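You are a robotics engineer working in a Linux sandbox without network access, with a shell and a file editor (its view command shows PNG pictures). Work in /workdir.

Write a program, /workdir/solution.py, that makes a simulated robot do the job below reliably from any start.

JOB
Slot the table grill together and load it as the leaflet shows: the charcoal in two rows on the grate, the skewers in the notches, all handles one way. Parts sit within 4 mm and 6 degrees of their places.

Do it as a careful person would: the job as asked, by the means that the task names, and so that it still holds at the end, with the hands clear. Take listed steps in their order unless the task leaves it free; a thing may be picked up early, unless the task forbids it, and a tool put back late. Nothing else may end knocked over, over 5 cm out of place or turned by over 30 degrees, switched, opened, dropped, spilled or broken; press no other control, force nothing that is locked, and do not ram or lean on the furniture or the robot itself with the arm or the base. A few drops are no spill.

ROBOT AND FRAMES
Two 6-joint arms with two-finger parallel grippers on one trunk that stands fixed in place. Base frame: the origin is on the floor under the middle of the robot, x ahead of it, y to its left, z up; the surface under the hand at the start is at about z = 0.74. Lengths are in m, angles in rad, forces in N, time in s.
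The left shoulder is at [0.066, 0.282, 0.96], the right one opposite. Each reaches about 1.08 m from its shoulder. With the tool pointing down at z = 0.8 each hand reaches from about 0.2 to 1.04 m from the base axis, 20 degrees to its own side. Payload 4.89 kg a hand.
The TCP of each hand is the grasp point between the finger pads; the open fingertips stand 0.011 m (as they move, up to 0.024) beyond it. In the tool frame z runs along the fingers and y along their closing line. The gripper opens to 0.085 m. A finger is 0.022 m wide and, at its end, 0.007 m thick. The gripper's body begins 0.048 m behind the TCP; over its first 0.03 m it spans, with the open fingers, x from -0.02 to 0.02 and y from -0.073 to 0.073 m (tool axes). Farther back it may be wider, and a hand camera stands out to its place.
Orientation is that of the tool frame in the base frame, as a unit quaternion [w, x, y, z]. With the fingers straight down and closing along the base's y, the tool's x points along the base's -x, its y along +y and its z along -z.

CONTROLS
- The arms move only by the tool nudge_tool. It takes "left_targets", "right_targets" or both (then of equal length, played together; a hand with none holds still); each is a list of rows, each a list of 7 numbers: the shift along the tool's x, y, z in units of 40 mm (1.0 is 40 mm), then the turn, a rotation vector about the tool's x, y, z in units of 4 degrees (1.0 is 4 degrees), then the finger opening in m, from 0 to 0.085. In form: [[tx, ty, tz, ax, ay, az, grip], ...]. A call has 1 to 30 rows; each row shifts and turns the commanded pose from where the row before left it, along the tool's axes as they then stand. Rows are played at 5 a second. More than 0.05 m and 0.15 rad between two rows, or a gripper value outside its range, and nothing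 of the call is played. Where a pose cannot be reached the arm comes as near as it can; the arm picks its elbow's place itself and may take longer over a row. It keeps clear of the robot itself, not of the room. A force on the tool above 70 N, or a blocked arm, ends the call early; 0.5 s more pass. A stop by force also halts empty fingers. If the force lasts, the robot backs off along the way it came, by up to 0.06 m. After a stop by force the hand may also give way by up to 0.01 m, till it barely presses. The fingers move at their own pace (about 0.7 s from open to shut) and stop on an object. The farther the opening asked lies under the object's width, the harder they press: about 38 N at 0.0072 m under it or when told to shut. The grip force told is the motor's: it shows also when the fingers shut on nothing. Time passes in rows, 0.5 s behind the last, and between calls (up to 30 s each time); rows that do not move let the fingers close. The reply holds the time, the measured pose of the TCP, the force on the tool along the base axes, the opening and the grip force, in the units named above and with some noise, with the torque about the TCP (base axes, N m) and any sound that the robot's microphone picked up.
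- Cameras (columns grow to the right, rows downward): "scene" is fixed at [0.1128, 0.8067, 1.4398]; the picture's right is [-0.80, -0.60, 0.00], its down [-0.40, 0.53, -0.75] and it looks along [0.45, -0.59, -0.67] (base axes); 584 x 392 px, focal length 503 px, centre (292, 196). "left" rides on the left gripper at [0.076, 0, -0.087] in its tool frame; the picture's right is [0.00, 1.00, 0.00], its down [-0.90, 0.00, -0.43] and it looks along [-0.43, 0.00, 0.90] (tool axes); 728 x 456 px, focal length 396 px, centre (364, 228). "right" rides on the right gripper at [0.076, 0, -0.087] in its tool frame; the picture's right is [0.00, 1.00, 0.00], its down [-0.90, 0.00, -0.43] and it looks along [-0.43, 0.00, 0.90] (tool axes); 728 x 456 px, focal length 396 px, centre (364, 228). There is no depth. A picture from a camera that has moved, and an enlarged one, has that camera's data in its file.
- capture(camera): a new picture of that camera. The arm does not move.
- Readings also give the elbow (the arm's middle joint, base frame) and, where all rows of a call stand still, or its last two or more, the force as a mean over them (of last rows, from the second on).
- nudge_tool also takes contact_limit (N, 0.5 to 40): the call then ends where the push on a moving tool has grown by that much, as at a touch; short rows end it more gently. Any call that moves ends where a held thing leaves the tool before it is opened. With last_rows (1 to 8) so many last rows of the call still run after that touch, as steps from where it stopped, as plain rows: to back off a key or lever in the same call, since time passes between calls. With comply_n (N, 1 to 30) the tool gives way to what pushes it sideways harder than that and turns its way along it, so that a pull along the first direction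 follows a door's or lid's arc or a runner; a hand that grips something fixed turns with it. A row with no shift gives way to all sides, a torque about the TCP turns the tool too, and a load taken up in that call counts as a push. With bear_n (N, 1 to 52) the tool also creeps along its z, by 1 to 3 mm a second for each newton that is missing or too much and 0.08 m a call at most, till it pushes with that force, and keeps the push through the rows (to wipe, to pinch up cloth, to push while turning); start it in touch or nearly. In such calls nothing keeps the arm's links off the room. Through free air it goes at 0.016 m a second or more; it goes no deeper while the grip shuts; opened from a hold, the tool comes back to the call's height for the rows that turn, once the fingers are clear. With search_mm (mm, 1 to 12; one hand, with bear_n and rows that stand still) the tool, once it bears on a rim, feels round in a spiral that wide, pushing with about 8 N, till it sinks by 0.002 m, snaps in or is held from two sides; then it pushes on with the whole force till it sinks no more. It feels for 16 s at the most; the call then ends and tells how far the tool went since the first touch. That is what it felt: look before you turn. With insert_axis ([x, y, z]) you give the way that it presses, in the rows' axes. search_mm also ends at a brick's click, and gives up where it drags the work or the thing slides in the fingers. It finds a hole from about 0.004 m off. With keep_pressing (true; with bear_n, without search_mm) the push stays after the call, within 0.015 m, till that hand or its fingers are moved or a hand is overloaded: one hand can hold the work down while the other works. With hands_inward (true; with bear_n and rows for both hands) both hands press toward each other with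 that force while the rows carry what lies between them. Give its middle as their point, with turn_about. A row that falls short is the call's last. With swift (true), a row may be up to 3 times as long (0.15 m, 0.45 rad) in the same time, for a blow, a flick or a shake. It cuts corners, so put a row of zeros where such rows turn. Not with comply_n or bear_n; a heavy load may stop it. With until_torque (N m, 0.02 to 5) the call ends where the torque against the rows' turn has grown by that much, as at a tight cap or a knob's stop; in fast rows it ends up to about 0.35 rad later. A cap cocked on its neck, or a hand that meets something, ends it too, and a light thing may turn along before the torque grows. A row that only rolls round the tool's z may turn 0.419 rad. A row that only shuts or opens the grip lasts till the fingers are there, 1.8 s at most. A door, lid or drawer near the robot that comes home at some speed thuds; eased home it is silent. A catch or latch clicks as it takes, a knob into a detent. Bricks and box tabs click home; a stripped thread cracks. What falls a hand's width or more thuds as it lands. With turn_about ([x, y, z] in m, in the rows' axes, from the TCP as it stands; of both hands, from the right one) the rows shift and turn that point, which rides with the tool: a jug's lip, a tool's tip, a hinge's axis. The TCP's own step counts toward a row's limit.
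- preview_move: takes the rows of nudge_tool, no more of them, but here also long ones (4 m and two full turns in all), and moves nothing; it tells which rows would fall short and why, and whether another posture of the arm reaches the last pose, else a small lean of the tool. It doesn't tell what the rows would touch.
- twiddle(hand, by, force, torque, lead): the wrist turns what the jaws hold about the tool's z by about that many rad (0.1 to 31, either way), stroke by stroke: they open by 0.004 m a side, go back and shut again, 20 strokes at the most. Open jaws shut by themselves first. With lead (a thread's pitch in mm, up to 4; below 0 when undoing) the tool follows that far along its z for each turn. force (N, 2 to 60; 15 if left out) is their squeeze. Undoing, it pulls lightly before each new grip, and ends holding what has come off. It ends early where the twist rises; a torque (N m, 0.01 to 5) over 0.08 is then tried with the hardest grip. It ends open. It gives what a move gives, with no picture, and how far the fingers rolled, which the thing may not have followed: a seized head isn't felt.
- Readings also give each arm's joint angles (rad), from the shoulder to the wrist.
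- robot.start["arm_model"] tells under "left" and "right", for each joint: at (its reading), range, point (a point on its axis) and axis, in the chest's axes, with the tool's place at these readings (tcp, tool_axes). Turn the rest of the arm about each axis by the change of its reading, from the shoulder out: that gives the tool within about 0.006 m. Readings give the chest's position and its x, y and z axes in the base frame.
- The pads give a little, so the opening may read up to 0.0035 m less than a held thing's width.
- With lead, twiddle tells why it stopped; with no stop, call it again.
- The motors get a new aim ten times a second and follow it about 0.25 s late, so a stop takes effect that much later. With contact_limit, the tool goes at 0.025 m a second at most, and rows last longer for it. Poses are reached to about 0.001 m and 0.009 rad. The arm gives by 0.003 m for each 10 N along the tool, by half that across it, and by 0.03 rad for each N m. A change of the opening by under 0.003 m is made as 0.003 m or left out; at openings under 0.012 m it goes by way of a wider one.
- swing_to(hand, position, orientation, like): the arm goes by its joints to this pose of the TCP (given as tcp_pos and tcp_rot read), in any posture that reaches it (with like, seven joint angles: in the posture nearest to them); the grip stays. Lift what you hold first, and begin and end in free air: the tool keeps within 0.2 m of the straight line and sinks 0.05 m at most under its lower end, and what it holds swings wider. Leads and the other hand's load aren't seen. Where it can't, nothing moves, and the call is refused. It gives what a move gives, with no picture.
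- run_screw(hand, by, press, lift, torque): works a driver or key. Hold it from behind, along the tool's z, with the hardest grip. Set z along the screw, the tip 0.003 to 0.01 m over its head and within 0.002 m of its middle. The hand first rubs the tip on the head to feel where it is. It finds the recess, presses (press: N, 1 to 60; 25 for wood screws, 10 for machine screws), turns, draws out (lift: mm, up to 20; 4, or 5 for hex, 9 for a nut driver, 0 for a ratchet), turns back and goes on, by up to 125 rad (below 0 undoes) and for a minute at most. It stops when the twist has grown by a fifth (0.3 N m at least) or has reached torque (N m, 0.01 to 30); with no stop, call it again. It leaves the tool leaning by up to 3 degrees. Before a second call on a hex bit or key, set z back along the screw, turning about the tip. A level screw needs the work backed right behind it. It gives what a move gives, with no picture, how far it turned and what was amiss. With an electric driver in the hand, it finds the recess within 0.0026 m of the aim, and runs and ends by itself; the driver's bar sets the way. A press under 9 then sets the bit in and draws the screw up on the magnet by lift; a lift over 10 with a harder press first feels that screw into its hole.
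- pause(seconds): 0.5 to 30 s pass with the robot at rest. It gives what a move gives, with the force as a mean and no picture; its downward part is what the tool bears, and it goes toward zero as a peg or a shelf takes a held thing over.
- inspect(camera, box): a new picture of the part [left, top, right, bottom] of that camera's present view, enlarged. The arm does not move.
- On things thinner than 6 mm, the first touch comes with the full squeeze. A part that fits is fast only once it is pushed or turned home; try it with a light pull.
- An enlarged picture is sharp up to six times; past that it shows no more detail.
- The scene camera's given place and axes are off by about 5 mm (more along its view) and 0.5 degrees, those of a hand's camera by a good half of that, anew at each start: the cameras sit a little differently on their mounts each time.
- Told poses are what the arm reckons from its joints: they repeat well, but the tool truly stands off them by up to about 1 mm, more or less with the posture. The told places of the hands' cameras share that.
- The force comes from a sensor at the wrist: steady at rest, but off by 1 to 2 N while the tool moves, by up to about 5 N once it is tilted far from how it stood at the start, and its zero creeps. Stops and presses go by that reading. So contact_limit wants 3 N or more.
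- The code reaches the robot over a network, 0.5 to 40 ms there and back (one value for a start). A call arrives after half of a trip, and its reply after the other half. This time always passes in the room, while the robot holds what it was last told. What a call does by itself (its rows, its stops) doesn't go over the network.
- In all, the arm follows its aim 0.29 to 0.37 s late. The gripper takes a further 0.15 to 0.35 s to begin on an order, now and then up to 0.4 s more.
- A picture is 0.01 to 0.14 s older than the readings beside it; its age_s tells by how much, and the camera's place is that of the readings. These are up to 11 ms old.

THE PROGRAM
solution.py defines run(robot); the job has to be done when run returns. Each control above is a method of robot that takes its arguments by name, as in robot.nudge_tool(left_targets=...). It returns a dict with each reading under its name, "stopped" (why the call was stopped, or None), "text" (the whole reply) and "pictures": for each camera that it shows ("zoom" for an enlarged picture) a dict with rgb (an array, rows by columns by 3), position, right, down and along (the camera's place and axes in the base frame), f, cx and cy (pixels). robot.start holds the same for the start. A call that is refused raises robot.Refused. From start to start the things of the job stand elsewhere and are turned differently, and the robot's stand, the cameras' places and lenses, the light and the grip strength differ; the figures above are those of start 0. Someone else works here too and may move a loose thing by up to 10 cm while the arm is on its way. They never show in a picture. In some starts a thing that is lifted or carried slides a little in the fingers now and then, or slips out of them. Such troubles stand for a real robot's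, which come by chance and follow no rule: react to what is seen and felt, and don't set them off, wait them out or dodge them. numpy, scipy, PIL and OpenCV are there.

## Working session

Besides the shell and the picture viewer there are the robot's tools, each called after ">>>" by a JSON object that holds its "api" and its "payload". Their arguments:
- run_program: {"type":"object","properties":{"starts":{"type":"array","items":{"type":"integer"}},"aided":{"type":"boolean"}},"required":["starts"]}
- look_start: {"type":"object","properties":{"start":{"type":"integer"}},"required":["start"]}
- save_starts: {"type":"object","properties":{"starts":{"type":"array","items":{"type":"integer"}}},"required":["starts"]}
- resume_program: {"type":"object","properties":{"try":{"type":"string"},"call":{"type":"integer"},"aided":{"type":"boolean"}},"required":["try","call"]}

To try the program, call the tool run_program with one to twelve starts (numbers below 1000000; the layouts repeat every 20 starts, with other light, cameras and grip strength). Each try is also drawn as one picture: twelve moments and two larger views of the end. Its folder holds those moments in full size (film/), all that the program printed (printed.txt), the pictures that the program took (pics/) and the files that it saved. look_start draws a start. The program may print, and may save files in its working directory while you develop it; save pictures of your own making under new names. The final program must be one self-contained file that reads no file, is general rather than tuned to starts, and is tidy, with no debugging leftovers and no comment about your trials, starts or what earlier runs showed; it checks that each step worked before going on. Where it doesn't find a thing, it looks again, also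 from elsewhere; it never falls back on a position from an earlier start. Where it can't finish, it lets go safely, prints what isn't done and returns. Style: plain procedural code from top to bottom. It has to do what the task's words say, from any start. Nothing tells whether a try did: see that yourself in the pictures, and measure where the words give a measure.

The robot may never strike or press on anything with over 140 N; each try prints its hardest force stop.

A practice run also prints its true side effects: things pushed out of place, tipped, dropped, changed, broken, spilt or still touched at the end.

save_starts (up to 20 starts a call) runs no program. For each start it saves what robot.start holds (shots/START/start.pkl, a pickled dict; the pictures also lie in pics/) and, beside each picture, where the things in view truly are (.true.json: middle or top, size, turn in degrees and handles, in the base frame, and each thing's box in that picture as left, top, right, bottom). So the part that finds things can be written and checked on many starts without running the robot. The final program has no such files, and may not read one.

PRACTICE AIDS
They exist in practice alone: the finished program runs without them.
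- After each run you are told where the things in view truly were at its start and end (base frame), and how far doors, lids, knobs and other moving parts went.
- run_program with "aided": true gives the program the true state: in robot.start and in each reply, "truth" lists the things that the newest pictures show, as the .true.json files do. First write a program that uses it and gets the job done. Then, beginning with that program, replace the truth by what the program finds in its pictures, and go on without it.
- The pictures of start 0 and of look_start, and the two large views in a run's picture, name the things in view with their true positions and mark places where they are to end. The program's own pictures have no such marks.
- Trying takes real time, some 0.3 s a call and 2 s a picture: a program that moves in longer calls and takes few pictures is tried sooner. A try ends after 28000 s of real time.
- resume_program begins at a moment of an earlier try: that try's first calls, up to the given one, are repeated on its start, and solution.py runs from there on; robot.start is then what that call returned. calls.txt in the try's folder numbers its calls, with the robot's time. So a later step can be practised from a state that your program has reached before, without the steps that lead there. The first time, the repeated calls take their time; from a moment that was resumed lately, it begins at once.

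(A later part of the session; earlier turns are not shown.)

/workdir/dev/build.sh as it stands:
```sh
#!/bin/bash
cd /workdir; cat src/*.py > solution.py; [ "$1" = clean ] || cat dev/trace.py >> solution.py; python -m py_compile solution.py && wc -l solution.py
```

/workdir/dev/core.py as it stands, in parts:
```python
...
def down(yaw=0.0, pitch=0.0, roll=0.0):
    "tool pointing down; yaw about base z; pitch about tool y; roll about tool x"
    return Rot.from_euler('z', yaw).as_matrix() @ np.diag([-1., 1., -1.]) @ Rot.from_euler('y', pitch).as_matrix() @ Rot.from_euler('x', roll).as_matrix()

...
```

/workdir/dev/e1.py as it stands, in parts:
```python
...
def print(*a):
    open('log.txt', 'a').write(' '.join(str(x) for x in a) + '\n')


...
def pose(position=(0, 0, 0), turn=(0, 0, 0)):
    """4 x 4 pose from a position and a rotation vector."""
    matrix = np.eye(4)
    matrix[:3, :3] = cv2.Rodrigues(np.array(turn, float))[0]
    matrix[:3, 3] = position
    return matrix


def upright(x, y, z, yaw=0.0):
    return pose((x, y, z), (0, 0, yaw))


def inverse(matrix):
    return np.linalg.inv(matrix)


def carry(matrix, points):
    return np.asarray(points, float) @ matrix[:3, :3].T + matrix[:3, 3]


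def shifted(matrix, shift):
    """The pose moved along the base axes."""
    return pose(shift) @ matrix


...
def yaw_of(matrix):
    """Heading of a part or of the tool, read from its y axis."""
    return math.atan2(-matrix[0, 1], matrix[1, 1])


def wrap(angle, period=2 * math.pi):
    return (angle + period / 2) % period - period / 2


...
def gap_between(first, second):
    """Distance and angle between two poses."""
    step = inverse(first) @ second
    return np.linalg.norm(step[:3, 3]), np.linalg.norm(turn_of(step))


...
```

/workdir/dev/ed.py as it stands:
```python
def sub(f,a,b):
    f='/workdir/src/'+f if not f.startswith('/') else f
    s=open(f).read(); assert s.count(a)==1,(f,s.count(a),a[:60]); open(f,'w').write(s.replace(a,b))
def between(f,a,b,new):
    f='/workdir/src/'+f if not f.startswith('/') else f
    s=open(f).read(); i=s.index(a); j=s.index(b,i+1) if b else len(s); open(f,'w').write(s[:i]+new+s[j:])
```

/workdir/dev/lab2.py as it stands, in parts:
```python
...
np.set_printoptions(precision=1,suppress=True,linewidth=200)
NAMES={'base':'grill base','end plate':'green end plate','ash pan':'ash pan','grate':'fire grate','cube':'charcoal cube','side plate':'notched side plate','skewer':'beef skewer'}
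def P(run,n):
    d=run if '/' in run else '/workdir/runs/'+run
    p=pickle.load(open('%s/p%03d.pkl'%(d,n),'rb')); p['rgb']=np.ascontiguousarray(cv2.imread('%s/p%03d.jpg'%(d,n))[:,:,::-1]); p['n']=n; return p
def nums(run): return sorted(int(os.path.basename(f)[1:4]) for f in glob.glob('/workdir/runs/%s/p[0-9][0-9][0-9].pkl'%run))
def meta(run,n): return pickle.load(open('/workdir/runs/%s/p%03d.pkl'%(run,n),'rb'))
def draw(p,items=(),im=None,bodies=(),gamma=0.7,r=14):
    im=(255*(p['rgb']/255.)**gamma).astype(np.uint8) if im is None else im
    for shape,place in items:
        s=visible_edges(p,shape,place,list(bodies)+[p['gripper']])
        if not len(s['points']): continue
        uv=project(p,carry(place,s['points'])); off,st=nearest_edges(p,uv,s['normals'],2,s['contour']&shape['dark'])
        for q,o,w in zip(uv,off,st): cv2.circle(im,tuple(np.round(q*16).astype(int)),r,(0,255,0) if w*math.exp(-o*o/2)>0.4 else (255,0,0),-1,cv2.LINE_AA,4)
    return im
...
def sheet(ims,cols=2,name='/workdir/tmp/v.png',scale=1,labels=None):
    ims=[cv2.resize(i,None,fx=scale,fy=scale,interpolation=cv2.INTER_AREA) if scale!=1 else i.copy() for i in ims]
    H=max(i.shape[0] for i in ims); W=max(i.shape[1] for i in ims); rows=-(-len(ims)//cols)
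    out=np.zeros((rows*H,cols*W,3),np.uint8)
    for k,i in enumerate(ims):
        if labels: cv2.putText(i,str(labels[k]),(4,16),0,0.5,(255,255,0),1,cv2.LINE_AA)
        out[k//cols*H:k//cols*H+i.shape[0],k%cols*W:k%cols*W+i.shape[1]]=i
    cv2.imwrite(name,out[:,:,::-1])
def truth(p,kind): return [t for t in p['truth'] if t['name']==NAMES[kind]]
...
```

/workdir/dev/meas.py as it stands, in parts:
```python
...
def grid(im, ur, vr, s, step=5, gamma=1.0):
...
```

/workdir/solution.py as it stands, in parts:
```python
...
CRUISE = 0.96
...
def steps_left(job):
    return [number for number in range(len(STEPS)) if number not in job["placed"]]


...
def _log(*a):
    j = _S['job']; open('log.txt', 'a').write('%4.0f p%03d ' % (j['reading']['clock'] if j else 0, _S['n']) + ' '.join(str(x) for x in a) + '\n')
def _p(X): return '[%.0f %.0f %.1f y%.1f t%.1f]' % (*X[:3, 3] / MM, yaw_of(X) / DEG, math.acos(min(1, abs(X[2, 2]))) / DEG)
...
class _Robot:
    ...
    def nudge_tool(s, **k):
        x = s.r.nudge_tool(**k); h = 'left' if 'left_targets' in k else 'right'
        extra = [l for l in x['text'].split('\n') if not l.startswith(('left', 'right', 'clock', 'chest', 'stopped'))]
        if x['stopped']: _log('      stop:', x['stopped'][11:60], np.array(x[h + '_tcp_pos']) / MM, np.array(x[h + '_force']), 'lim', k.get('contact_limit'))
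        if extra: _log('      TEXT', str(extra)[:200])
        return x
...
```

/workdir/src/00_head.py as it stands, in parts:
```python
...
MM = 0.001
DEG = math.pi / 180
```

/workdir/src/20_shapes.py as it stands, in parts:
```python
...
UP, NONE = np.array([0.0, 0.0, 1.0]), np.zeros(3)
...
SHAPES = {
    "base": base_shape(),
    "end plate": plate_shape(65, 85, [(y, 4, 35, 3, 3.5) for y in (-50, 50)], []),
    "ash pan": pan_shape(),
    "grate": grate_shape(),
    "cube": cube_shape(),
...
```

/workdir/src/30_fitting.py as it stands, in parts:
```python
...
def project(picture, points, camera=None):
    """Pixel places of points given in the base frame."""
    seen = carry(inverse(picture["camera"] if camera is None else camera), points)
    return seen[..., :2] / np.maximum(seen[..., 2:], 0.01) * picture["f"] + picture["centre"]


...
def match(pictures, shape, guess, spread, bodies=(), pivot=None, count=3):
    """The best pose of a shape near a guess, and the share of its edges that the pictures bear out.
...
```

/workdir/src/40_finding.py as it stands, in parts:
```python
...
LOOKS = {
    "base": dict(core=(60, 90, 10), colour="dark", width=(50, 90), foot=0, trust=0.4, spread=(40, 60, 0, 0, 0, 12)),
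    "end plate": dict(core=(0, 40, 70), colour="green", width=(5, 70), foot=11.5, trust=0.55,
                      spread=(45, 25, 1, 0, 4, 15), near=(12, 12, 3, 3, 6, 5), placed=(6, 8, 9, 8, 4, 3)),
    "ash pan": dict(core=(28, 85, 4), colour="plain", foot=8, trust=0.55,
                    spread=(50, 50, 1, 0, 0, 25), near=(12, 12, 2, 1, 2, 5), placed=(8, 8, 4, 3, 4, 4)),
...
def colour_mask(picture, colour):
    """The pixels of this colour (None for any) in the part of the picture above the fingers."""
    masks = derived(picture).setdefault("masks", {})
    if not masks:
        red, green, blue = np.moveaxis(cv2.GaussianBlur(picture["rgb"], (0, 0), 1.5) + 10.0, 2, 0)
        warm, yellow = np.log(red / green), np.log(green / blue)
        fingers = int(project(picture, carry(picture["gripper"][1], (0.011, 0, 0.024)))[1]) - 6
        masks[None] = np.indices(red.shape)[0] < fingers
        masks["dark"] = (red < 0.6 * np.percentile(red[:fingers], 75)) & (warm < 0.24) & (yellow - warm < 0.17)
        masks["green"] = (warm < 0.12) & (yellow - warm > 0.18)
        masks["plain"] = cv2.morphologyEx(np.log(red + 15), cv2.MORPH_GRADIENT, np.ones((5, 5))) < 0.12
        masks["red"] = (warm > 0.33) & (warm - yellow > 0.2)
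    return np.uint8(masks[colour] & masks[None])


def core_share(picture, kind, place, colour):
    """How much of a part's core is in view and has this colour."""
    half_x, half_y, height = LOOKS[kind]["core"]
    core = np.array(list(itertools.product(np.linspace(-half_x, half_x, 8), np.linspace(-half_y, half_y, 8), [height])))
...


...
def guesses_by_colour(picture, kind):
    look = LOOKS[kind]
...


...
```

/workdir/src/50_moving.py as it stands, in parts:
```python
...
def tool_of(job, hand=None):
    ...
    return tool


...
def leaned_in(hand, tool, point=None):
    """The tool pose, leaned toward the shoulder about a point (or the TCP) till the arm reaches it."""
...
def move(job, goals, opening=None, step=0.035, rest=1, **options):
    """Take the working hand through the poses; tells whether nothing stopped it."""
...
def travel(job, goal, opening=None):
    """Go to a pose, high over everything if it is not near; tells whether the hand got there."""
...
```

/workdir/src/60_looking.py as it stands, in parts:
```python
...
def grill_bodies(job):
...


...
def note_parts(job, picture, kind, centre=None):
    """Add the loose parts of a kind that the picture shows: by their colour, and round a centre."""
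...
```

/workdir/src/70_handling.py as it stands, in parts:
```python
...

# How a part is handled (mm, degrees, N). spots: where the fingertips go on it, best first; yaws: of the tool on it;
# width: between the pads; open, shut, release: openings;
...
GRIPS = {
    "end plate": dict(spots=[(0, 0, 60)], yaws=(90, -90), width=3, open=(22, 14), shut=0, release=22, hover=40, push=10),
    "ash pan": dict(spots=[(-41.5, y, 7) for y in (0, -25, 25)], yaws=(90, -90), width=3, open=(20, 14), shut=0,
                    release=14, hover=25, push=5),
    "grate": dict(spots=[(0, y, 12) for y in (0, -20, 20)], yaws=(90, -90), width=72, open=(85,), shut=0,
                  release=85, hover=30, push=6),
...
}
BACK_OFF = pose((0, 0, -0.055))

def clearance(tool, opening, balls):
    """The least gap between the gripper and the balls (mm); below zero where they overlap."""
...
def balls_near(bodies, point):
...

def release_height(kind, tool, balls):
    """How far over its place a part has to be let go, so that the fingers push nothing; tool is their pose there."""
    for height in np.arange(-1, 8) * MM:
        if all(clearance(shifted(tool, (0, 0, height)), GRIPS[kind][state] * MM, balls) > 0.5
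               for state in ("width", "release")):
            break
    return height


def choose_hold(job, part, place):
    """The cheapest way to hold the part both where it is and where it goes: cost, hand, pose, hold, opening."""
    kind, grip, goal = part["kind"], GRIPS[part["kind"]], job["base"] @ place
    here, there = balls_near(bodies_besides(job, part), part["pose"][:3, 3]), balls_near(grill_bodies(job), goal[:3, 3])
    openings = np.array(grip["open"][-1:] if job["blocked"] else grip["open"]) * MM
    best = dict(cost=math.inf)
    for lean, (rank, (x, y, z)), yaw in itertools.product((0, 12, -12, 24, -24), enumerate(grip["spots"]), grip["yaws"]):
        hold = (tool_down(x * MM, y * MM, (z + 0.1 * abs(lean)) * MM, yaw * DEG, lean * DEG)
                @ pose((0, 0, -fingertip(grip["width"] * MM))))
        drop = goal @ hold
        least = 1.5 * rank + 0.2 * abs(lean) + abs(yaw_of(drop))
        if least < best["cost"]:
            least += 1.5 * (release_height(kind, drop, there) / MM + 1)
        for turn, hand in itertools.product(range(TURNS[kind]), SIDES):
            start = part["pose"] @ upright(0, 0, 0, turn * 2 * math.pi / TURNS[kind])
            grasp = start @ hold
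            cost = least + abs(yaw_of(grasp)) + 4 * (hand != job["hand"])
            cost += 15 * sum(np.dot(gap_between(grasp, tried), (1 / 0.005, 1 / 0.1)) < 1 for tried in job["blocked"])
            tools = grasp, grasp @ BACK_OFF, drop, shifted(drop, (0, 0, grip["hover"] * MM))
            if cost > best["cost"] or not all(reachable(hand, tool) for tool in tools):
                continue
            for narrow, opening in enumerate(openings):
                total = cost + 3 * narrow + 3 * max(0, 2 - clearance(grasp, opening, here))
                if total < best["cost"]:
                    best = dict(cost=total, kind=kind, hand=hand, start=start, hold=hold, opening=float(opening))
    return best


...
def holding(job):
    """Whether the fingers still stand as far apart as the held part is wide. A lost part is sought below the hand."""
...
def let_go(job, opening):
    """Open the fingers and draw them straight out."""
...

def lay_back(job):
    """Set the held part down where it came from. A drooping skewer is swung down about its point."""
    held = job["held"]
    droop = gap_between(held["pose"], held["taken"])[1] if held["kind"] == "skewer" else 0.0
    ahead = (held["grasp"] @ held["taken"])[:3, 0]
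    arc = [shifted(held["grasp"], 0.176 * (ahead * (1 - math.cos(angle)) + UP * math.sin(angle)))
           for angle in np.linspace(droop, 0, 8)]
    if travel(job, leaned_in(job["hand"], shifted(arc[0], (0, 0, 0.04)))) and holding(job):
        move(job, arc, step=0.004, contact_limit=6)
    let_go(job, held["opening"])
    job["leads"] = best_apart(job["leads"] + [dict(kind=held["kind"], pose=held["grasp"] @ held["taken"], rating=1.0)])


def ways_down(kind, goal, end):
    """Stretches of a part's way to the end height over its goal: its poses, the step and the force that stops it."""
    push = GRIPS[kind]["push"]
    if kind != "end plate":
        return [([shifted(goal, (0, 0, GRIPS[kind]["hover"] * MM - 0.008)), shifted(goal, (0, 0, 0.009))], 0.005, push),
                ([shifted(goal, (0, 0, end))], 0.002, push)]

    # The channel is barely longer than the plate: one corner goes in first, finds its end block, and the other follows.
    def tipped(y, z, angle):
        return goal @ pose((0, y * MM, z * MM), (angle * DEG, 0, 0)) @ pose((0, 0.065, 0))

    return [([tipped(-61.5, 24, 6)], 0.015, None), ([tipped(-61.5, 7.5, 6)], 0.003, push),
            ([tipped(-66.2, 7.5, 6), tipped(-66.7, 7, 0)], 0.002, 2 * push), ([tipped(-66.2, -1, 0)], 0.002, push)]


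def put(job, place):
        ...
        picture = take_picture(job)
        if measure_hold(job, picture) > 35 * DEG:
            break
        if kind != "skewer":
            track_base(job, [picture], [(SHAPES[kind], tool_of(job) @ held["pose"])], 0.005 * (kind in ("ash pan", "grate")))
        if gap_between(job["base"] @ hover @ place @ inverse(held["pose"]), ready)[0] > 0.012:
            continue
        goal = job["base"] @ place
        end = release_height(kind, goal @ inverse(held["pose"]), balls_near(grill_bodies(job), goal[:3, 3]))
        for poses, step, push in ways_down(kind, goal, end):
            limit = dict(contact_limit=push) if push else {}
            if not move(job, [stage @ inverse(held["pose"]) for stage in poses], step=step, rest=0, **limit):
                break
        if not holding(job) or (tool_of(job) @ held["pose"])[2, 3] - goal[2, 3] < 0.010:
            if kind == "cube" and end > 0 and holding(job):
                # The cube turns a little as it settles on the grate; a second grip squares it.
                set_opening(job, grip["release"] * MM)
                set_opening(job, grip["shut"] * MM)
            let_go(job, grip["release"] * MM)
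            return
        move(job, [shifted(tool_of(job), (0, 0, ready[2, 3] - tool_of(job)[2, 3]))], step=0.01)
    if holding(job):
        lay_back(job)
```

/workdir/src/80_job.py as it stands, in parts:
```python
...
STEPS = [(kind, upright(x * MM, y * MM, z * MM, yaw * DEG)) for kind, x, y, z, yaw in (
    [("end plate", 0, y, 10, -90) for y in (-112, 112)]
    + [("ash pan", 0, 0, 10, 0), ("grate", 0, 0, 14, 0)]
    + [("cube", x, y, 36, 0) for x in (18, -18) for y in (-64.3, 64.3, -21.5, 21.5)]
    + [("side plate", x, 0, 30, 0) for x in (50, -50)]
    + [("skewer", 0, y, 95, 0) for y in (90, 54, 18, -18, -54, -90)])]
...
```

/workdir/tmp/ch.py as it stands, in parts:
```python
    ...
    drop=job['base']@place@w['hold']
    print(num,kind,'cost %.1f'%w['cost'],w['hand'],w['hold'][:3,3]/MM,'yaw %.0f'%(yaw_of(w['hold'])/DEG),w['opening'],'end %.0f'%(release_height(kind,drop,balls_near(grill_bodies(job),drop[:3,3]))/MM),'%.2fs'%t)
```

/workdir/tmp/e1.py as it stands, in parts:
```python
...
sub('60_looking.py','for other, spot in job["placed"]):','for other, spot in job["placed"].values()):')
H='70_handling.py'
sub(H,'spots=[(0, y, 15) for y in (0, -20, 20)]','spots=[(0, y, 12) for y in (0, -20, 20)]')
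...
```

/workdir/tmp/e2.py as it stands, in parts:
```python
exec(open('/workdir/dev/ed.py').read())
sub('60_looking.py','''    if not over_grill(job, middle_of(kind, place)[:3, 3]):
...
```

```bash
cd /workdir && cat > tmp/v3.py <<'E'
exec(open('/workdir/dev/lab2.py').read())
ims=[]
for n in (27,32,33,34):
    p=P('018_start219',n); job=p['job']; g=upright(.7985,.385,.7515,0)
    pl,s=match([p],SHAPES['end plate'],g,(5,5,1,0,4,3)); print(n,p['by'],tool_of(job)[:3,3],'%.2f'%s,core_share(p,'end plate',pl,None),core_share(p,'end plate',pl,'green'),[x[:3,3]/MM for x in guesses_by_colour(p,'end plate')])
    ims.append(draw(p,[(SHAPES['end plate'],pl)],r=20))
sheet(ims,2,scale=0.8)
E
python tmp/v3.py
```

```text
27 ['find', 'look_at', 'views_of', 'look_from'] [0.8 0.4 1. ] 0.87 1.0 1.0 [array([782.5, 381.5, 751.5]), array([792.2, 447.8, 751.5])]
32 ['do_step', 'find', 'search', 'look_from'] [0.7 0.4 1. ] 0.90 0.0 0.0 []
33 ['do_step', 'find', 'search', 'look_from'] [0.8 0.4 1. ] 0.91 1.0 0.5555555555555556 [array([799.3, 380.7, 751.5])]
34 ['do_step', 'find', 'search', 'look_from'] [0.9 0.4 1. ] 0.94 1.0 1.0 []
```

View /workdir/tmp/v.png

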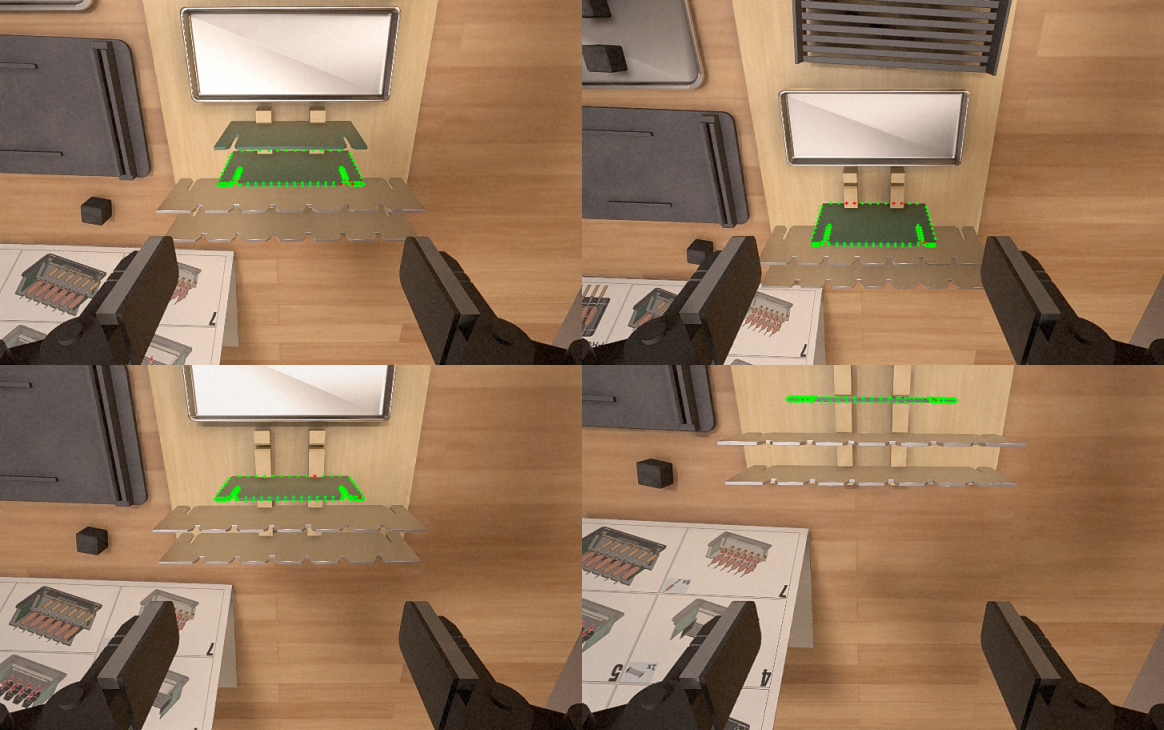

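```bash
cd /workdir && cat > tmp/col.py <<'E'
exec(open('/workdir/dev/lab2.py').read())
import collections
def chans(p):
    r,g,b=np.moveaxis(cv2.GaussianBlur(p['rgb'],(0,0),1.5)+10.0,2,0); return r,np.log(r/g),np.log(g/b)
rows=[]
for run in sorted(os.path.basename(d) for d in glob.glob('/workdir/runs/01[678]*')):
    N=nums(run); M={n:meta(run,n) for n in N}; S=collections.defaultdict(list)
    for n in N:
        if 'views_of' not in M[n]['by']: continue
        nx=next((k for k in range(n+1,n+3) if k in M and M[k]['by'][-1]=='pick'),None)
        if not nx: continue
        k=STEPS[len(M[n]['job']['placed'])][0]
        if k not in('end plate','cube','skewer','grate'): continue
        if k in('cube','skewer') and len(S[k])>=4: continue
        p=P(run,n); pl=M[nx]['job']['last seen'][k]; hx,hy,h=LOOKS[k]['core']
        core=np.array(list(itertools.product(np.linspace(-hx,hx,8),np.linspace(-hy,hy,8),[h])))
        uv=project(p,carry(pl,core*MM)).round().astype(int).clip(0,(727,455)); r,w,y=chans(p)
        S[k].append((np.median(w[uv[:,1],uv[:,0]]),np.median((y-w)[uv[:,1],uv[:,0]]),np.median(r[uv[:,1],uv[:,0]])/np.percentile(r[:290],75),core_share(p,k,pl,LOOKS[k]['colour'])))
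        if k=='end plate':
            f=np.s_[380:450,130:230]; S['finger'].append((np.median(w[f]),np.median((y-w)[f]),0,0)); S['all'].append((np.median(w[:290]),np.median((y-w)[:290]),0,0))
    rows.append((np.mean(S['end plate'],0)[0],run[-3:]+' '+' | '.join(k[:3]+' %5.2f %5.2f'%tuple(np.mean(S[k],0)[:2])+(' %.2f'%np.max(S[k],0)[2] if k in('cube','grate') else '')+(' s%.2f'%np.min(S[k],0)[3] if k not in('all','finger') else '') for k in ('end plate','cube','grate','skewer','all','finger'))))
rows.sort()
for _,r in rows[:5]+rows[15:17]+rows[-7:]: print(r)
E
python tmp/col.py
```

```text
numpy/_core/fromnumeric.py:3860: RuntimeWarning: Mean of empty slice.
  return _methods._mean(a, axis=axis, dtype=dtype,
numpy/_core/_methods.py:144: RuntimeWarning: invalid value encountered in scalar divide
  ret = ret.dtype.type(ret / rcount)
Traceback (most recent call last):
  File "/workdir/tmp/col.py", line 21, in <module>
    rows.append((np.mean(S['end plate'],0)[0],run[-3:]+' '+' | '.join(k[:3]+' %5.2f %5.2f'%tuple(np.mean(S[k],0)[:2])+(' %.2f'%np.max(S[k],0)[2] if k in('cube','grate') else '')+(' s%.2f'%np.min(S[k],0)[3] if k not in('all','finger') else '') for k in ('end plate','cube','grate','skewer','all','finger'))))
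                 ~~~~~~~~~~~~~~~~~~~~~~~~~^^^
IndexError: invalid index to scalar variable.
```

```bash
cd /workdir && sed -i "s/^    rows.append((np.mean/    if all(S[k] for k in ('end plate','cube','grate','skewer')): rows.append((np.mean/" tmp/col.py && python tmp/col.py 2>&1 | tail -16
```

```text
160 end -0.13  0.47 s1.00 | cub  0.11  0.04 0.28 s1.00 | gra  0.10 -0.01 0.39 s1.00 | ske  0.59 -0.42 s1.00 | all  0.18  0.07 | fin  0.19  0.05
213 end -0.11  0.38 s1.00 | cub  0.02  0.00 0.28 s1.00 | gra  0.01 -0.03 0.43 s1.00 | ske  0.50 -0.43 s1.00 | all  0.14  0.06 | fin  0.06  0.01
205 end -0.06  0.32 s1.00 | cub  0.00  0.00 0.28 s1.00 | gra  0.00 -0.04 0.47 s1.00 | ske  0.56 -0.45 s1.00 | all  0.14  0.06 | fin  0.08  0.02
163 end -0.06  0.36 s1.00 | cub  0.08 -0.06 0.29 s1.00 | gra  0.06 -0.07 0.44 s1.00 | ske  0.53 -0.45 s1.00 | all  0.21  0.02 | fin  0.13 -0.02
216 end -0.05  0.38 s1.00 | cub  0.06  0.02 0.29 s1.00 | gra  0.04 -0.01 0.47 s1.00 | ske  0.54 -0.41 s0.95 | all  0.19  0.07 | fin  0.19  0.02
177 end -0.01  0.40 s1.00 | cub  0.12  0.01 0.29 s1.00 | gra  0.10 -0.03 0.43 s1.00 | ske  0.50 -0.39 s1.00 | all  0.25  0.07 | fin  0.18  0.02
208 end -0.01  0.39 s1.00 | cub  0.11  0.01 0.28 s1.00 | gra  0.09 -0.03 0.44 s1.00 | ske  0.55 -0.40 s1.00 | all  0.24  0.07 | fin  0.19  0.02
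174 end  0.00  0.33 s1.00 | cub  0.08 -0.00 0.32 s1.00 | gra  0.07 -0.04 0.49 s1.00 | ske  0.59 -0.42 s0.99 | all  0.22  0.06 | fin  0.16 -0.00
210 end  0.01  0.35 s1.00 | cub  0.11 -0.02 0.29 s1.00 | gra  0.09 -0.04 0.47 s1.00 | ske  0.51 -0.38 s0.97 | all  0.24  0.05 | fin  0.21  0.00
173 end  0.01  0.41 s1.00 | cub  0.12  0.03 0.30 s1.00 | gra  0.11 -0.01 0.43 s1.00 | ske  0.59 -0.38 s1.00 | all  0.25  0.09 | fin  0.20  0.03
166 end  0.02  0.30 s1.00 | cub  0.10 -0.04 0.27 s1.00 | gra  0.08 -0.08 0.47 s1.00 | ske  0.53 -0.44 s1.00 | all  0.23  0.02 | fin  0.17 -0.04
204 end  0.02  0.37 s1.00 | cub  0.13 -0.03 0.31 s1.00 | gra  0.13 -0.05 0.47 s1.00 | ske  0.57 -0.41 s1.00 | all  0.27  0.07 | fin  0.21 -0.00
207 end  0.06  0.35 s0.69 | cub  0.18 -0.01 0.27 s1.00 | gra  0.15 -0.06 0.47 s1.00 | ske  0.58 -0.42 s0.99 | all  0.30  0.06 | fin  0.22 -0.01
219 end  0.07  0.32 s1.00 | cub  0.17 -0.03 0.27 s1.00 | gra  0.14 -0.07 0.45 s1.00 | ske  0.59 -0.42 s0.95 | all  0.28  0.04 | fin  0.20 -0.01
```

```bash
cd /workdir && cat > tmp/col2.py <<'E'
exec(open('/workdir/dev/lab2.py').read())
import collections, matplotlib; matplotlib.use('Agg'); import matplotlib.pyplot as plt
D=collections.defaultdict(list)
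for run in sorted(os.path.basename(d) for d in glob.glob('/workdir/runs/01[4678]*')):
    N=nums(run)
    for n in N:
        if n>36: break
        m=meta(run,n)
        if not any(b in m['by'] for b in('survey','views_of','search')): continue
        if not truth(m,'end plate'): continue
        p=None
        for k,h0 in (('end plate',42.5),('side plate',37.5)):
            for t in truth(m,k):
                if t['tilt']>3 or abs(wrap(t['yaw']-90,180))>10: continue
                pl=upright(*t['centre'][:2],t['centre'][2]-h0*MM,wrap((t['yaw']+90)*DEG,math.pi))
                if k=='end plate': core=np.array([(0,y,z) for y in np.linspace(-40,40,8) for z in (70,)])
                else: core=np.array([(0,y,55) for y in np.linspace(-120,120,12)])
                p=p or P(run,n); uv=project(p,carry(pl,core*MM))
                if (uv<5).any() or (uv>(720,285)).any(): continue
                eye=carry(inverse(pl),p['camera'][:3,3])
                if abs(eye[0])<0.04: continue
                if k=='side plate' and any((np.array(e['centre'])-t['centre'])[0]*eye[0]>0 for e in truth(m,'end plate')): core=core[abs(core[:,1])>95]; uv=project(p,carry(pl,core*MM))
                uv=uv.round().astype(int); sm=cv2.GaussianBlur(p['rgb'],(0,0),1.5)+10.0; r,g,b=sm[uv[:,1],uv[:,0]].T
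                w=np.log(r/g); y=np.log(g/b)
                D[k].append((np.median(w),np.median(y-w),np.median(r)/np.percentile(sm[:290,:,0],75),np.median(np.log(sm[:290:4,::4,0]/sm[:290:4,::4,1]))))
f,a=plt.subplots(1,3,figsize=(15,5))
for k,c in (('end plate','g'),('side plate','r')):
    v=np.array(D[k]); a[0].plot(v[:,0],v[:,1],c+'.',ms=3); a[1].plot(v[:,0],v[:,2],c+'.',ms=3); a[2].plot(v[:,1]-v[:,0],v[:,2],c+'.',ms=3); print(k,len(v))
for x,t in zip(a,('warm vs y-w','warm vs light','y-2w vs light')): x.grid(); x.set_title(t)
plt.tight_layout(); plt.savefig('tmp/v.png',dpi=80)
E
python tmp/col2.py
```

```text
Traceback (most recent call last):
  File "/workdir/tmp/col2.py", line 2, in <module>
    import collections, matplotlib; matplotlib.use('Agg'); import matplotlib.pyplot as plt
    ^^^^^^^^^^^^^^^^^^^^^^^^^^^^^^
ModuleNotFoundError: No module named 'matplotlib'
```

View /workdir/tmp/v.png

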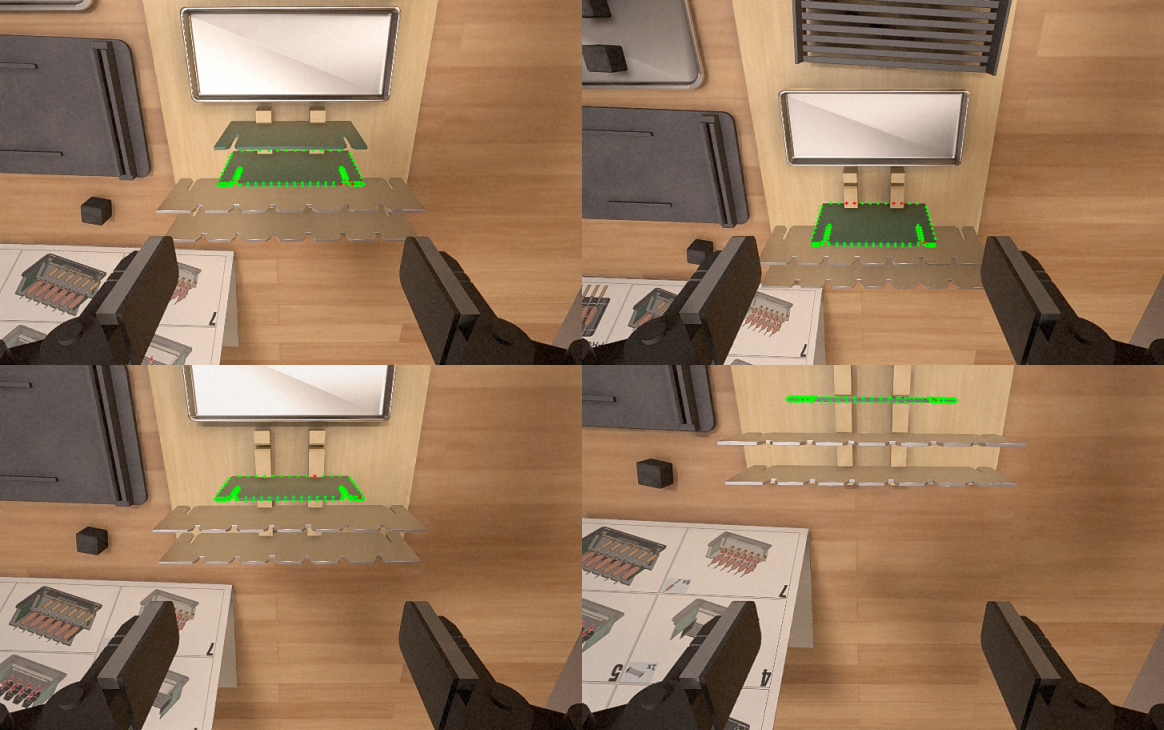

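```bash
cd /workdir && python - <<'E'
s=open('tmp/col2.py').read()
s=s.replace("import collections, matplotlib; matplotlib.use('Agg'); import matplotlib.pyplot as plt","import collections")
s=s[:s.index('f,a=plt')]+'''pickle.dump(dict(D),open('tmp/col2.pkl','wb'))
def scatter(fx,fy,xr,yr,title):
    im=np.full((400,400,3),255,np.uint8); U=lambda x,y:(int((x-xr[0])/(xr[1]-xr[0])*400),int(400-(y-yr[0])/(yr[1]-yr[0])*400))
    for g in np.arange(-1,1.5,0.1):
        cv2.line(im,U(g,yr[0]),U(g,yr[1]),(220,220,220)); cv2.line(im,U(xr[0],g),U(xr[1],g),(220,220,220))
        cv2.putText(im,'%.1f'%g,(U(g,0)[0],395),0,0.35,(0,0,0)); cv2.putText(im,'%.1f'%g,(0,U(0,g)[1]),0,0.35,(0,0,0))
    for k,c in (('end plate',(0,150,0)),('side plate',(255,0,0))):
        for v in D[k]: cv2.circle(im,U(fx(v),fy(v)),2,c,-1)
    cv2.putText(im,title,(100,15),0,0.5,(0,0,200)); return im
sheet([scatter(lambda v:v[0],lambda v:v[1],(-.3,.4),(-.1,.6),'warm, y-w'),scatter(lambda v:v[0],lambda v:v[2],(-.3,.4),(0,1.3),'warm, light'),scatter(lambda v:v[0]-v[3],lambda v:v[2],(-.6,.2),(0,1.3),'warm-median, light')],3)
'''
open('tmp/col2.py','w').write(s)
E
python tmp/col2.py
```

```text
(no output)
```

View /workdir/tmp/v.png

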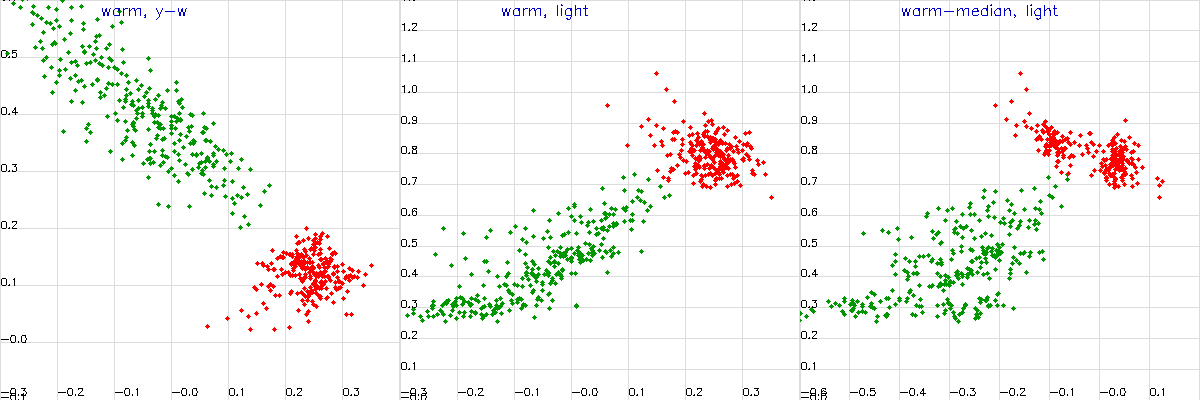

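```bash
cd /workdir && cat > tmp/grn.py <<'E'
exec(open('/workdir/dev/lab2.py').read())
runs=sorted(os.path.basename(d) for d in glob.glob('/workdir/runs/01[678]*'))[int(sys.argv[1])::2]
out=[]
for run in runs:
    N=nums(run)
    if len(N)<30: continue
    job=meta(run,27)['job']; job['leads']=[]; job['placed']={}; T=truth(meta(run,27),'end plate')
    for n in range(1,17): note_parts(job,P(run,n),'end plate')
    good=[l for l in job['leads'] if any(np.linalg.norm(l['pose'][:2,3]-t['centre'][:2])<0.012 for t in T)]
    bad=[l for l in job['leads'] if not any(l is g for g in good)]
    out.append('%s:%s%s'%(run[-3:],','.join('%.0f'%(100*l['rating']) for l in good),' BAD'+','.join('%.0f'%(100*l['rating']) for l in bad) if bad else ''))
print(' '.join(out))
E
(python tmp/grn.py 0 & python tmp/grn.py 1; wait); python - <<'E'
exec(open('/workdir/dev/ed.py').read())
sub('40_finding.py','(warm < 0.12) & (yellow - warm > 0.18)','(yellow - warm > 0.16) & (yellow - 1.5 * warm > 0.11)')
E
echo new; (python tmp/grn.py 0 & python tmp/grn.py 1; wait)
```

```text
145:78 149:85,85 152:88,85 155:89,86 157:86 160:84,84 163:87,82 168:81,78 171:78,76 174:80,79 177:87,85 200:89,89 204:82,71 207:77 210:83 213:83,80 218:76
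146:92,89 151:85,75 154:84,83 156:85,80 158:85 161:91,91 166:85,84 169:87,84 173:84,81 175:89,86 178:89 202:78 205:87 208:79,79 212:82,82 216:90,88 219:88
new
146:92,88 151:85,76 154:83,83 156:86,80 158:85,81 161:91,91 166:85,84 169:87,83 173:84 BAD83 175:89,86 178:89,87 202:78,72 205:87 208:79,79 212:82,79 216:90,88 219:88,88
145:78,76 149:85,83 152:85 155:89,86 157:89,86 160:84,84 163:87,82 168:81,79 171:78,76 174:85,77 177:87,85 200:89,89 204:85,85 207:87,78 210:83 213:83,82 218:77
```

```bash
cd /workdir && cat > tmp/v4.py <<'E'
exec(open('/workdir/dev/lab2.py').read())
run='017_start173'; job=meta(run,27)['job']; job['placed']={}; print([t['centre'] for t in truth(meta(run,27),'end plate')])
for n in range(1,17):
    job['leads']=[]; p=P(run,n); note_parts(job,p,'end plate')
    if job['leads']: print(n,tool_of(p['job'])[:3,3]*1000,[(l['pose'][:3,3]/MM,round(float(l['rating']),2),round(yaw_of(l['pose'])/DEG)) for l in job['leads']])
E
python tmp/v4.py
```

```text
[[0.691, 0.291, 0.794], [0.657, 0.294, 0.794]]
11 [ 639.6  419.5 1060.5] [(array([693. , 289.9, 751.6]), 0.8, -5)]
13 [ 759.3  120.1 1060.5] [(array([690.2, 303.7, 751.5]), 0.83, -5)]
14 [ 640.   120.2 1059.6] [(array([658.8, 297.4, 751.6]), 0.84, -4)]
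```

```bash
cd /workdir && cat > tmp/e3.py <<'E'
exec(open('/workdir/dev/ed.py').read())
H='70_handling.py'
between(H,'def release_height','def choose_hold','''def release_pose(kind, goal, hold, balls):
    """Where a part is let go so that the fingers push nothing, and by how many mm they give way for that.

    A cube is tipped onto the edge under one finger and then only rocks flat; other parts are let go a little higher.
    """
    for lift, side in itertools.product(range(9), (1, -1)):
        edge = goal @ upright(0, 0, 0, yaw_of(hold)) @ pose((0, side * 0.0125, 0))
        raised = edge @ pose(turn=(-side * lift / 40, 0, 0)) @ inverse(edge) if kind == "cube" else pose(lift * MM * UP)
        last = shifted(raised @ goal, -MM * UP)
        if all(clearance(last @ hold, GRIPS[kind][state] * MM, balls) > 0.5 for state in ("width", "release")):
            break
    return last, lift


''')
sub(H,'least += 1.5 * (release_height(kind, drop, there) / MM + 1)','least += 1.5 * release_pose(kind, goal, hold, there)[1]')
between(H,'def ways_down','    # The channel','''def ways_down(job, goal):
    """Stretches of the held part's way to its goal: its poses, the step and the force that ends the stretch."""
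    kind, grip = job["held"]["kind"], GRIPS[job["held"]["kind"]]
    push = grip["push"]
    if kind != "end plate":
        last, _ = release_pose(kind, goal, inverse(job["held"]["pose"]), balls_near(grill_bodies(job), goal[:3, 3]))
        return [([shifted(last, height * MM * UP) for height in (grip["hover"] - 7, 10)], 0.005, push), ([last], 0.002, push)]

''')
sub(H,'''        end = release_height(kind, goal @ inverse(held["pose"]), balls_near(grill_bodies(job), goal[:3, 3]))
        for poses, step, push in ways_down(kind, goal, end):''','''        for poses, step, push in ways_down(job, goal):''')
between(H,'            if kind == "cube" and end > 0','            let_go(job, grip["release"]','')
between(H,'def lay_back','    let_go(job, held["opening"])','''def lay_back(job):
    """Set the held part down where it came from. A drooping skewer is swung down about its point."""
    held = job["held"]
    droop = gap_between(held["pose"], held["taken"])[1] if held["kind"] == "skewer" else 0.0
    ahead = (held["grasp"] @ held["taken"])[:3, 0]

    def swung(share, height=0.0):
        swing = 0.176 * (ahead * (1 - math.cos(share * droop)) + UP * math.sin(share * droop))
        return shifted(held["grasp"], swing + share * height * UP)

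    if travel(job, leaned_in(job["hand"], swung(1, 0.04))) and holding(job):
        move(job, [swung(1)], step=0.004, contact_limit=6)
        if droop > 10 * DEG:
            early = (tool_of(job) - swung(1))[2, 3] + 0.002
            move(job, [swung(share, early) for share in np.linspace(1, 0, 8)], step=0.004, contact_limit=6)
''')
E
python tmp/e3.py && dev/build.sh && sed -i "s/'end %.0f'%(release_height(kind,drop,balls_near(grill_bodies(job),drop\[:3,3\]))\/MM)/'lift %d'%release_pose(kind,job['base']@place,w['hold'],balls_near(grill_bodies(job),drop[:3,3]))[1],turn_of(inverse(job['base']@place)@release_pose(kind,job['base']@place,w['hold'],balls_near(grill_bodies(job),drop[:3,3]))[0])\/DEG/" tmp/ch.py && python tmp/ch.py | sed -n 3,13p
```

```text
1315 solution.py
2 ash pan cost 3.1 left [-41.5  -0.   31. ] yaw 90 0.02 lift 0 [0. 0. 0.] 0.02s
3 grate cost 12.1 left [-0.  -0.  27.5] yaw 90 0.085 lift 6 [0. 0. 0.] 0.71s
4 cube cost 1.6 left [-0. -0. 37.] yaw 90 0.04 lift 0 [0. 0. 0.] 0.13s
5 cube cost 1.6 left [-0. -0. 37.] yaw 90 0.04 lift 0 [ 0.  0. -0.] 0.15s
6 cube cost 0.1 left [-0.  0. 37.] yaw -0 0.04 lift 0 [0. 0. 0.] 0.04s
7 cube cost 0.1 left [-0.  0. 37.] yaw -0 0.04 lift 0 [0. 0. 0.] 0.04s
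8 cube cost 6.0 left [-0.  0. 37.] yaw -0 0.04 lift 4 [-5.7  0.   0. ] 1.23s
9 cube cost 6.1 left [-4.  0. 41.] yaw -90 0.04 lift 1 [ 0.  -1.4  0. ] 1.37s
10 cube cost 0.4 left [-0.  0. 37.] yaw -0 0.04 lift 0 [ 0.  0. -0.] 0.04s
11 cube cost 0.4 left [-0.  0. 37.] yaw -0 0.04 lift 0 [0. 0. 0.] 0.03s
12 side plate cost 3.1 left [-0. -0. 74.] yaw 90 0.022 lift 0 [ 0.  0. -0.] 0.02s
```

```bash
cd /workdir && cat > tmp/e4.py <<'E'
exec(open('/workdir/dev/ed.py').read())
H='70_handling.py'
between(H,'# How a part is handled','BACK_OFF =','''# How a part is handled (mm, degrees, N). spots: where the fingertips go on it and the tool's heading, best first;
# width: between the pads; open, shut, release: the openings to come with (usual, narrow), to hold and to let go;
# hover: the height over its place at which it is clear of the grill; push: the force that ends its way down.
GRIPS = {
    "end plate": dict(spots=[(0, 0, 60, 90)], width=3, open=(22, 14), shut=0, release=22, hover=40, push=10),
    "ash pan": dict(spots=[(-41.5, y, 7, 90) for y in (0, -25, 25)],
                    width=3, open=(20, 14), shut=0, release=14, hover=25, push=5),
    "grate": dict(spots=[(0, y, 12, 90) for y in (0, -20, 20)],
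                  width=72, open=(85,), shut=0, release=85, hover=30, push=6),
    "cube": dict(spots=[(0, 0, 13, 0), (0, 0, 17, 0), (0, 0, 13, 90), (-4, 0, 17, 0), (4, 0, 17, 0)],
                 width=25, open=(40, 31), shut=0, release=28, hover=32, push=4),
    "side plate": dict(spots=[(0, 0, 50, 90)], width=3, open=(22, 14), shut=0, release=22, hover=80, push=18),
    "skewer": dict(spots=[(x, 0, -9, 0) for x in (-98, -90, -110)],
                   width=13, open=(24, 18), shut=7.5, release=22, hover=32, push=4),
}
''')
sub(H,'for lean, (rank, (x, y, z)), yaw in itertools.product((0, 12, -12, 24, -24), enumerate(grip["spots"]), grip["yaws"]):','for lean, (rank, (x, y, z, yaw)), flip in itertools.product((0, 12, -12, 24, -24), enumerate(grip["spots"]), (0, 180)):')
sub(H,'(z + 0.1 * abs(lean)) * MM, yaw * DEG,','(z + 0.1 * abs(lean)) * MM, (yaw + flip) * DEG,')
sub(H,'GRIPS[kind][state] * MM, balls)','(GRIPS[kind][state] + 2) * MM, balls)')
E
python tmp/e4.py && dev/build.sh && python tmp/ch.py
```

```text
1315 solution.py
0 end plate cost 1.6 left [-0. -0. 84.] yaw 90 0.022 lift 0 [ 0.  0. -0.] 0.01s
1 end plate cost 1.6 left [-0. -0. 84.] yaw 90 0.022 lift 0 [0. 0. 0.] 0.01s
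2 ash pan cost 3.1 left [-41.5  -0.   31. ] yaw 90 0.02 lift 0 [0. 0. 0.] 0.02s
3 grate cost 10.6 left [-0.  -0.  27.5] yaw 90 0.085 lift 5 [0. 0. 0.] 0.64s
4 cube cost 4.6 left [-0. -0. 37.] yaw 90 0.04 lift 0 [0. 0. 0.] 0.35s
5 cube cost 4.6 left [-0. -0. 37.] yaw 90 0.04 lift 0 [ 0.  0. -0.] 0.41s
6 cube cost 0.1 left [-0.  0. 37.] yaw -0 0.04 lift 0 [0. 0. 0.] 0.03s
7 cube cost 0.1 left [-0.  0. 37.] yaw -0 0.04 lift 0 [0. 0. 0.] 0.03s
8 cube cost 7.5 left [-0.  0. 41.] yaw -0 0.04 lift 4 [-5.7  0.   0. ] 1.24s
9 cube cost 7.8 left [-0.  0. 41.] yaw -0 0.04 lift 4 [5.7 0.  0. ] 1.23s
10 cube cost 0.4 left [-0.  0. 37.] yaw -0 0.04 lift 0 [ 0.  0. -0.] 0.03s
11 cube cost 0.4 left [-0.  0. 37.] yaw -0 0.04 lift 0 [0. 0. 0.] 0.02s
12 side plate cost 3.1 left [-0. -0. 74.] yaw 90 0.022 lift 0 [ 0.  0. -0.] 0.02s
13 side plate cost 3.1 left [-0. -0. 74.] yaw 90 0.022 lift 0 [0. 0. 0.] 0.02s
14 skewer cost 0.0 right [-98.   0.  15.] yaw -0 0.024 lift 0 [ 0.  0. -0.] 0.02s
15 skewer cost 0.0 right [-98.   0.  15.] yaw -0 0.024 lift 0 [0. 0. 0.] 0.02s
16 skewer cost 0.0 right [-98.   0.  15.] yaw -0 0.024 lift 0 [ 0.  0. -0.] 0.01s
17 skewer cost 0.0 right [-98.   0.  15.] yaw -0 0.024 lift 0 [ 0.  0. -0.] 0.02s
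18 skewer cost 1.6 right [-98.   0.  15.] yaw -0 0.024 lift 0 [ 0.  0. -0.] 0.02s
19 skewer cost 0.9 right [-98.   0.  15.] yaw -0 0.024 lift 0 [0. 0. 0.] 0.01s
```

```bash
cd /workdir && cat > dev/inject.py <<'E'


# ---- DEV fault injection (tests the recovery code only)
import sys
_PLANS = [{2: 'lift', 6: 'hover', 10: 'cruise', 15: 'hover', 17: 'droop'},
          {3: 'lift', 5: 'cruise', 8: 'lift', 14: 'droop', 18: 'cruise'},
          {2: 'lift', 3: 'hover', 7: 'midway', 11: 'hover', 16: 'midway', 19: 'droop'},
          {3: 'lift', 4: 'top', 9: 'cruise', 12: 'lift', 15: 'lift', 16: 'cruise'}]
_I = dict(plan=None)
def _inject(job, moment):
    if _I['plan'] is None: _I['plan'] = dict(_PLANS[int(job['base'][0, 3] * 1e6) % len(_PLANS)]); _log('INJECT plan', _I['plan'])
    n = steps_left(job)[0]
    if not job['held'] or _I['plan'].get(n) != moment: return
    del _I['plan'][n]; kind = job['held']['kind']; hand = job['hand']
    _log('INJECT', moment, kind, _p(tool_of(job) @ job['held']['pose']))
    w = 0.0128 if moment == 'droop' else min(0.085, (GRIPS[kind]['width'] + 6) * MM)
    rows = [[0.0] * 6 + [w]] * (1 if moment == 'droop' else 3) + [[0.0] * 6 + [job['opening'][hand]]] * 5
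    job['reading'] = job['robot'].nudge_tool(**{hand + '_targets': rows})
    job['reading'] = job['robot'].nudge_tool(**{hand + '_targets': rows[-3:]})
_mv = move
def move(job, goals, *a, **k):
    r = _mv(job, goals, *a, **k)
    if job['held'] and sys._getframe(1).f_code.co_name == 'pick':
        if k.get('step') == 0.015: _inject(job, 'lift')
        if k.get('step') == 0.025: _inject(job, 'top'); _inject(job, 'droop')
    return r
_tv = travel
def travel(job, goal, *a):
    mine = job['held'] and sys._getframe(1).f_code.co_name == 'put' and _I['plan']
    what = mine and _I['plan'].get(steps_left(job)[0])
    if what in ('cruise', 'midway'):
        here = tool_of(job); top = shifted(goal, (0, 0, CRUISE - goal[2, 3]))
        _tv(job, top if what == 'cruise' else shifted(here, (top - here)[:3, 3] * 0.4)); _inject(job, what)
    r = _tv(job, goal, *a)
    if what == 'hover': _inject(job, what)
    return r
E
dev/build.sh && cat dev/inject.py >> solution.py && python -m py_compile solution.py
```

```text
1315 solution.py
```

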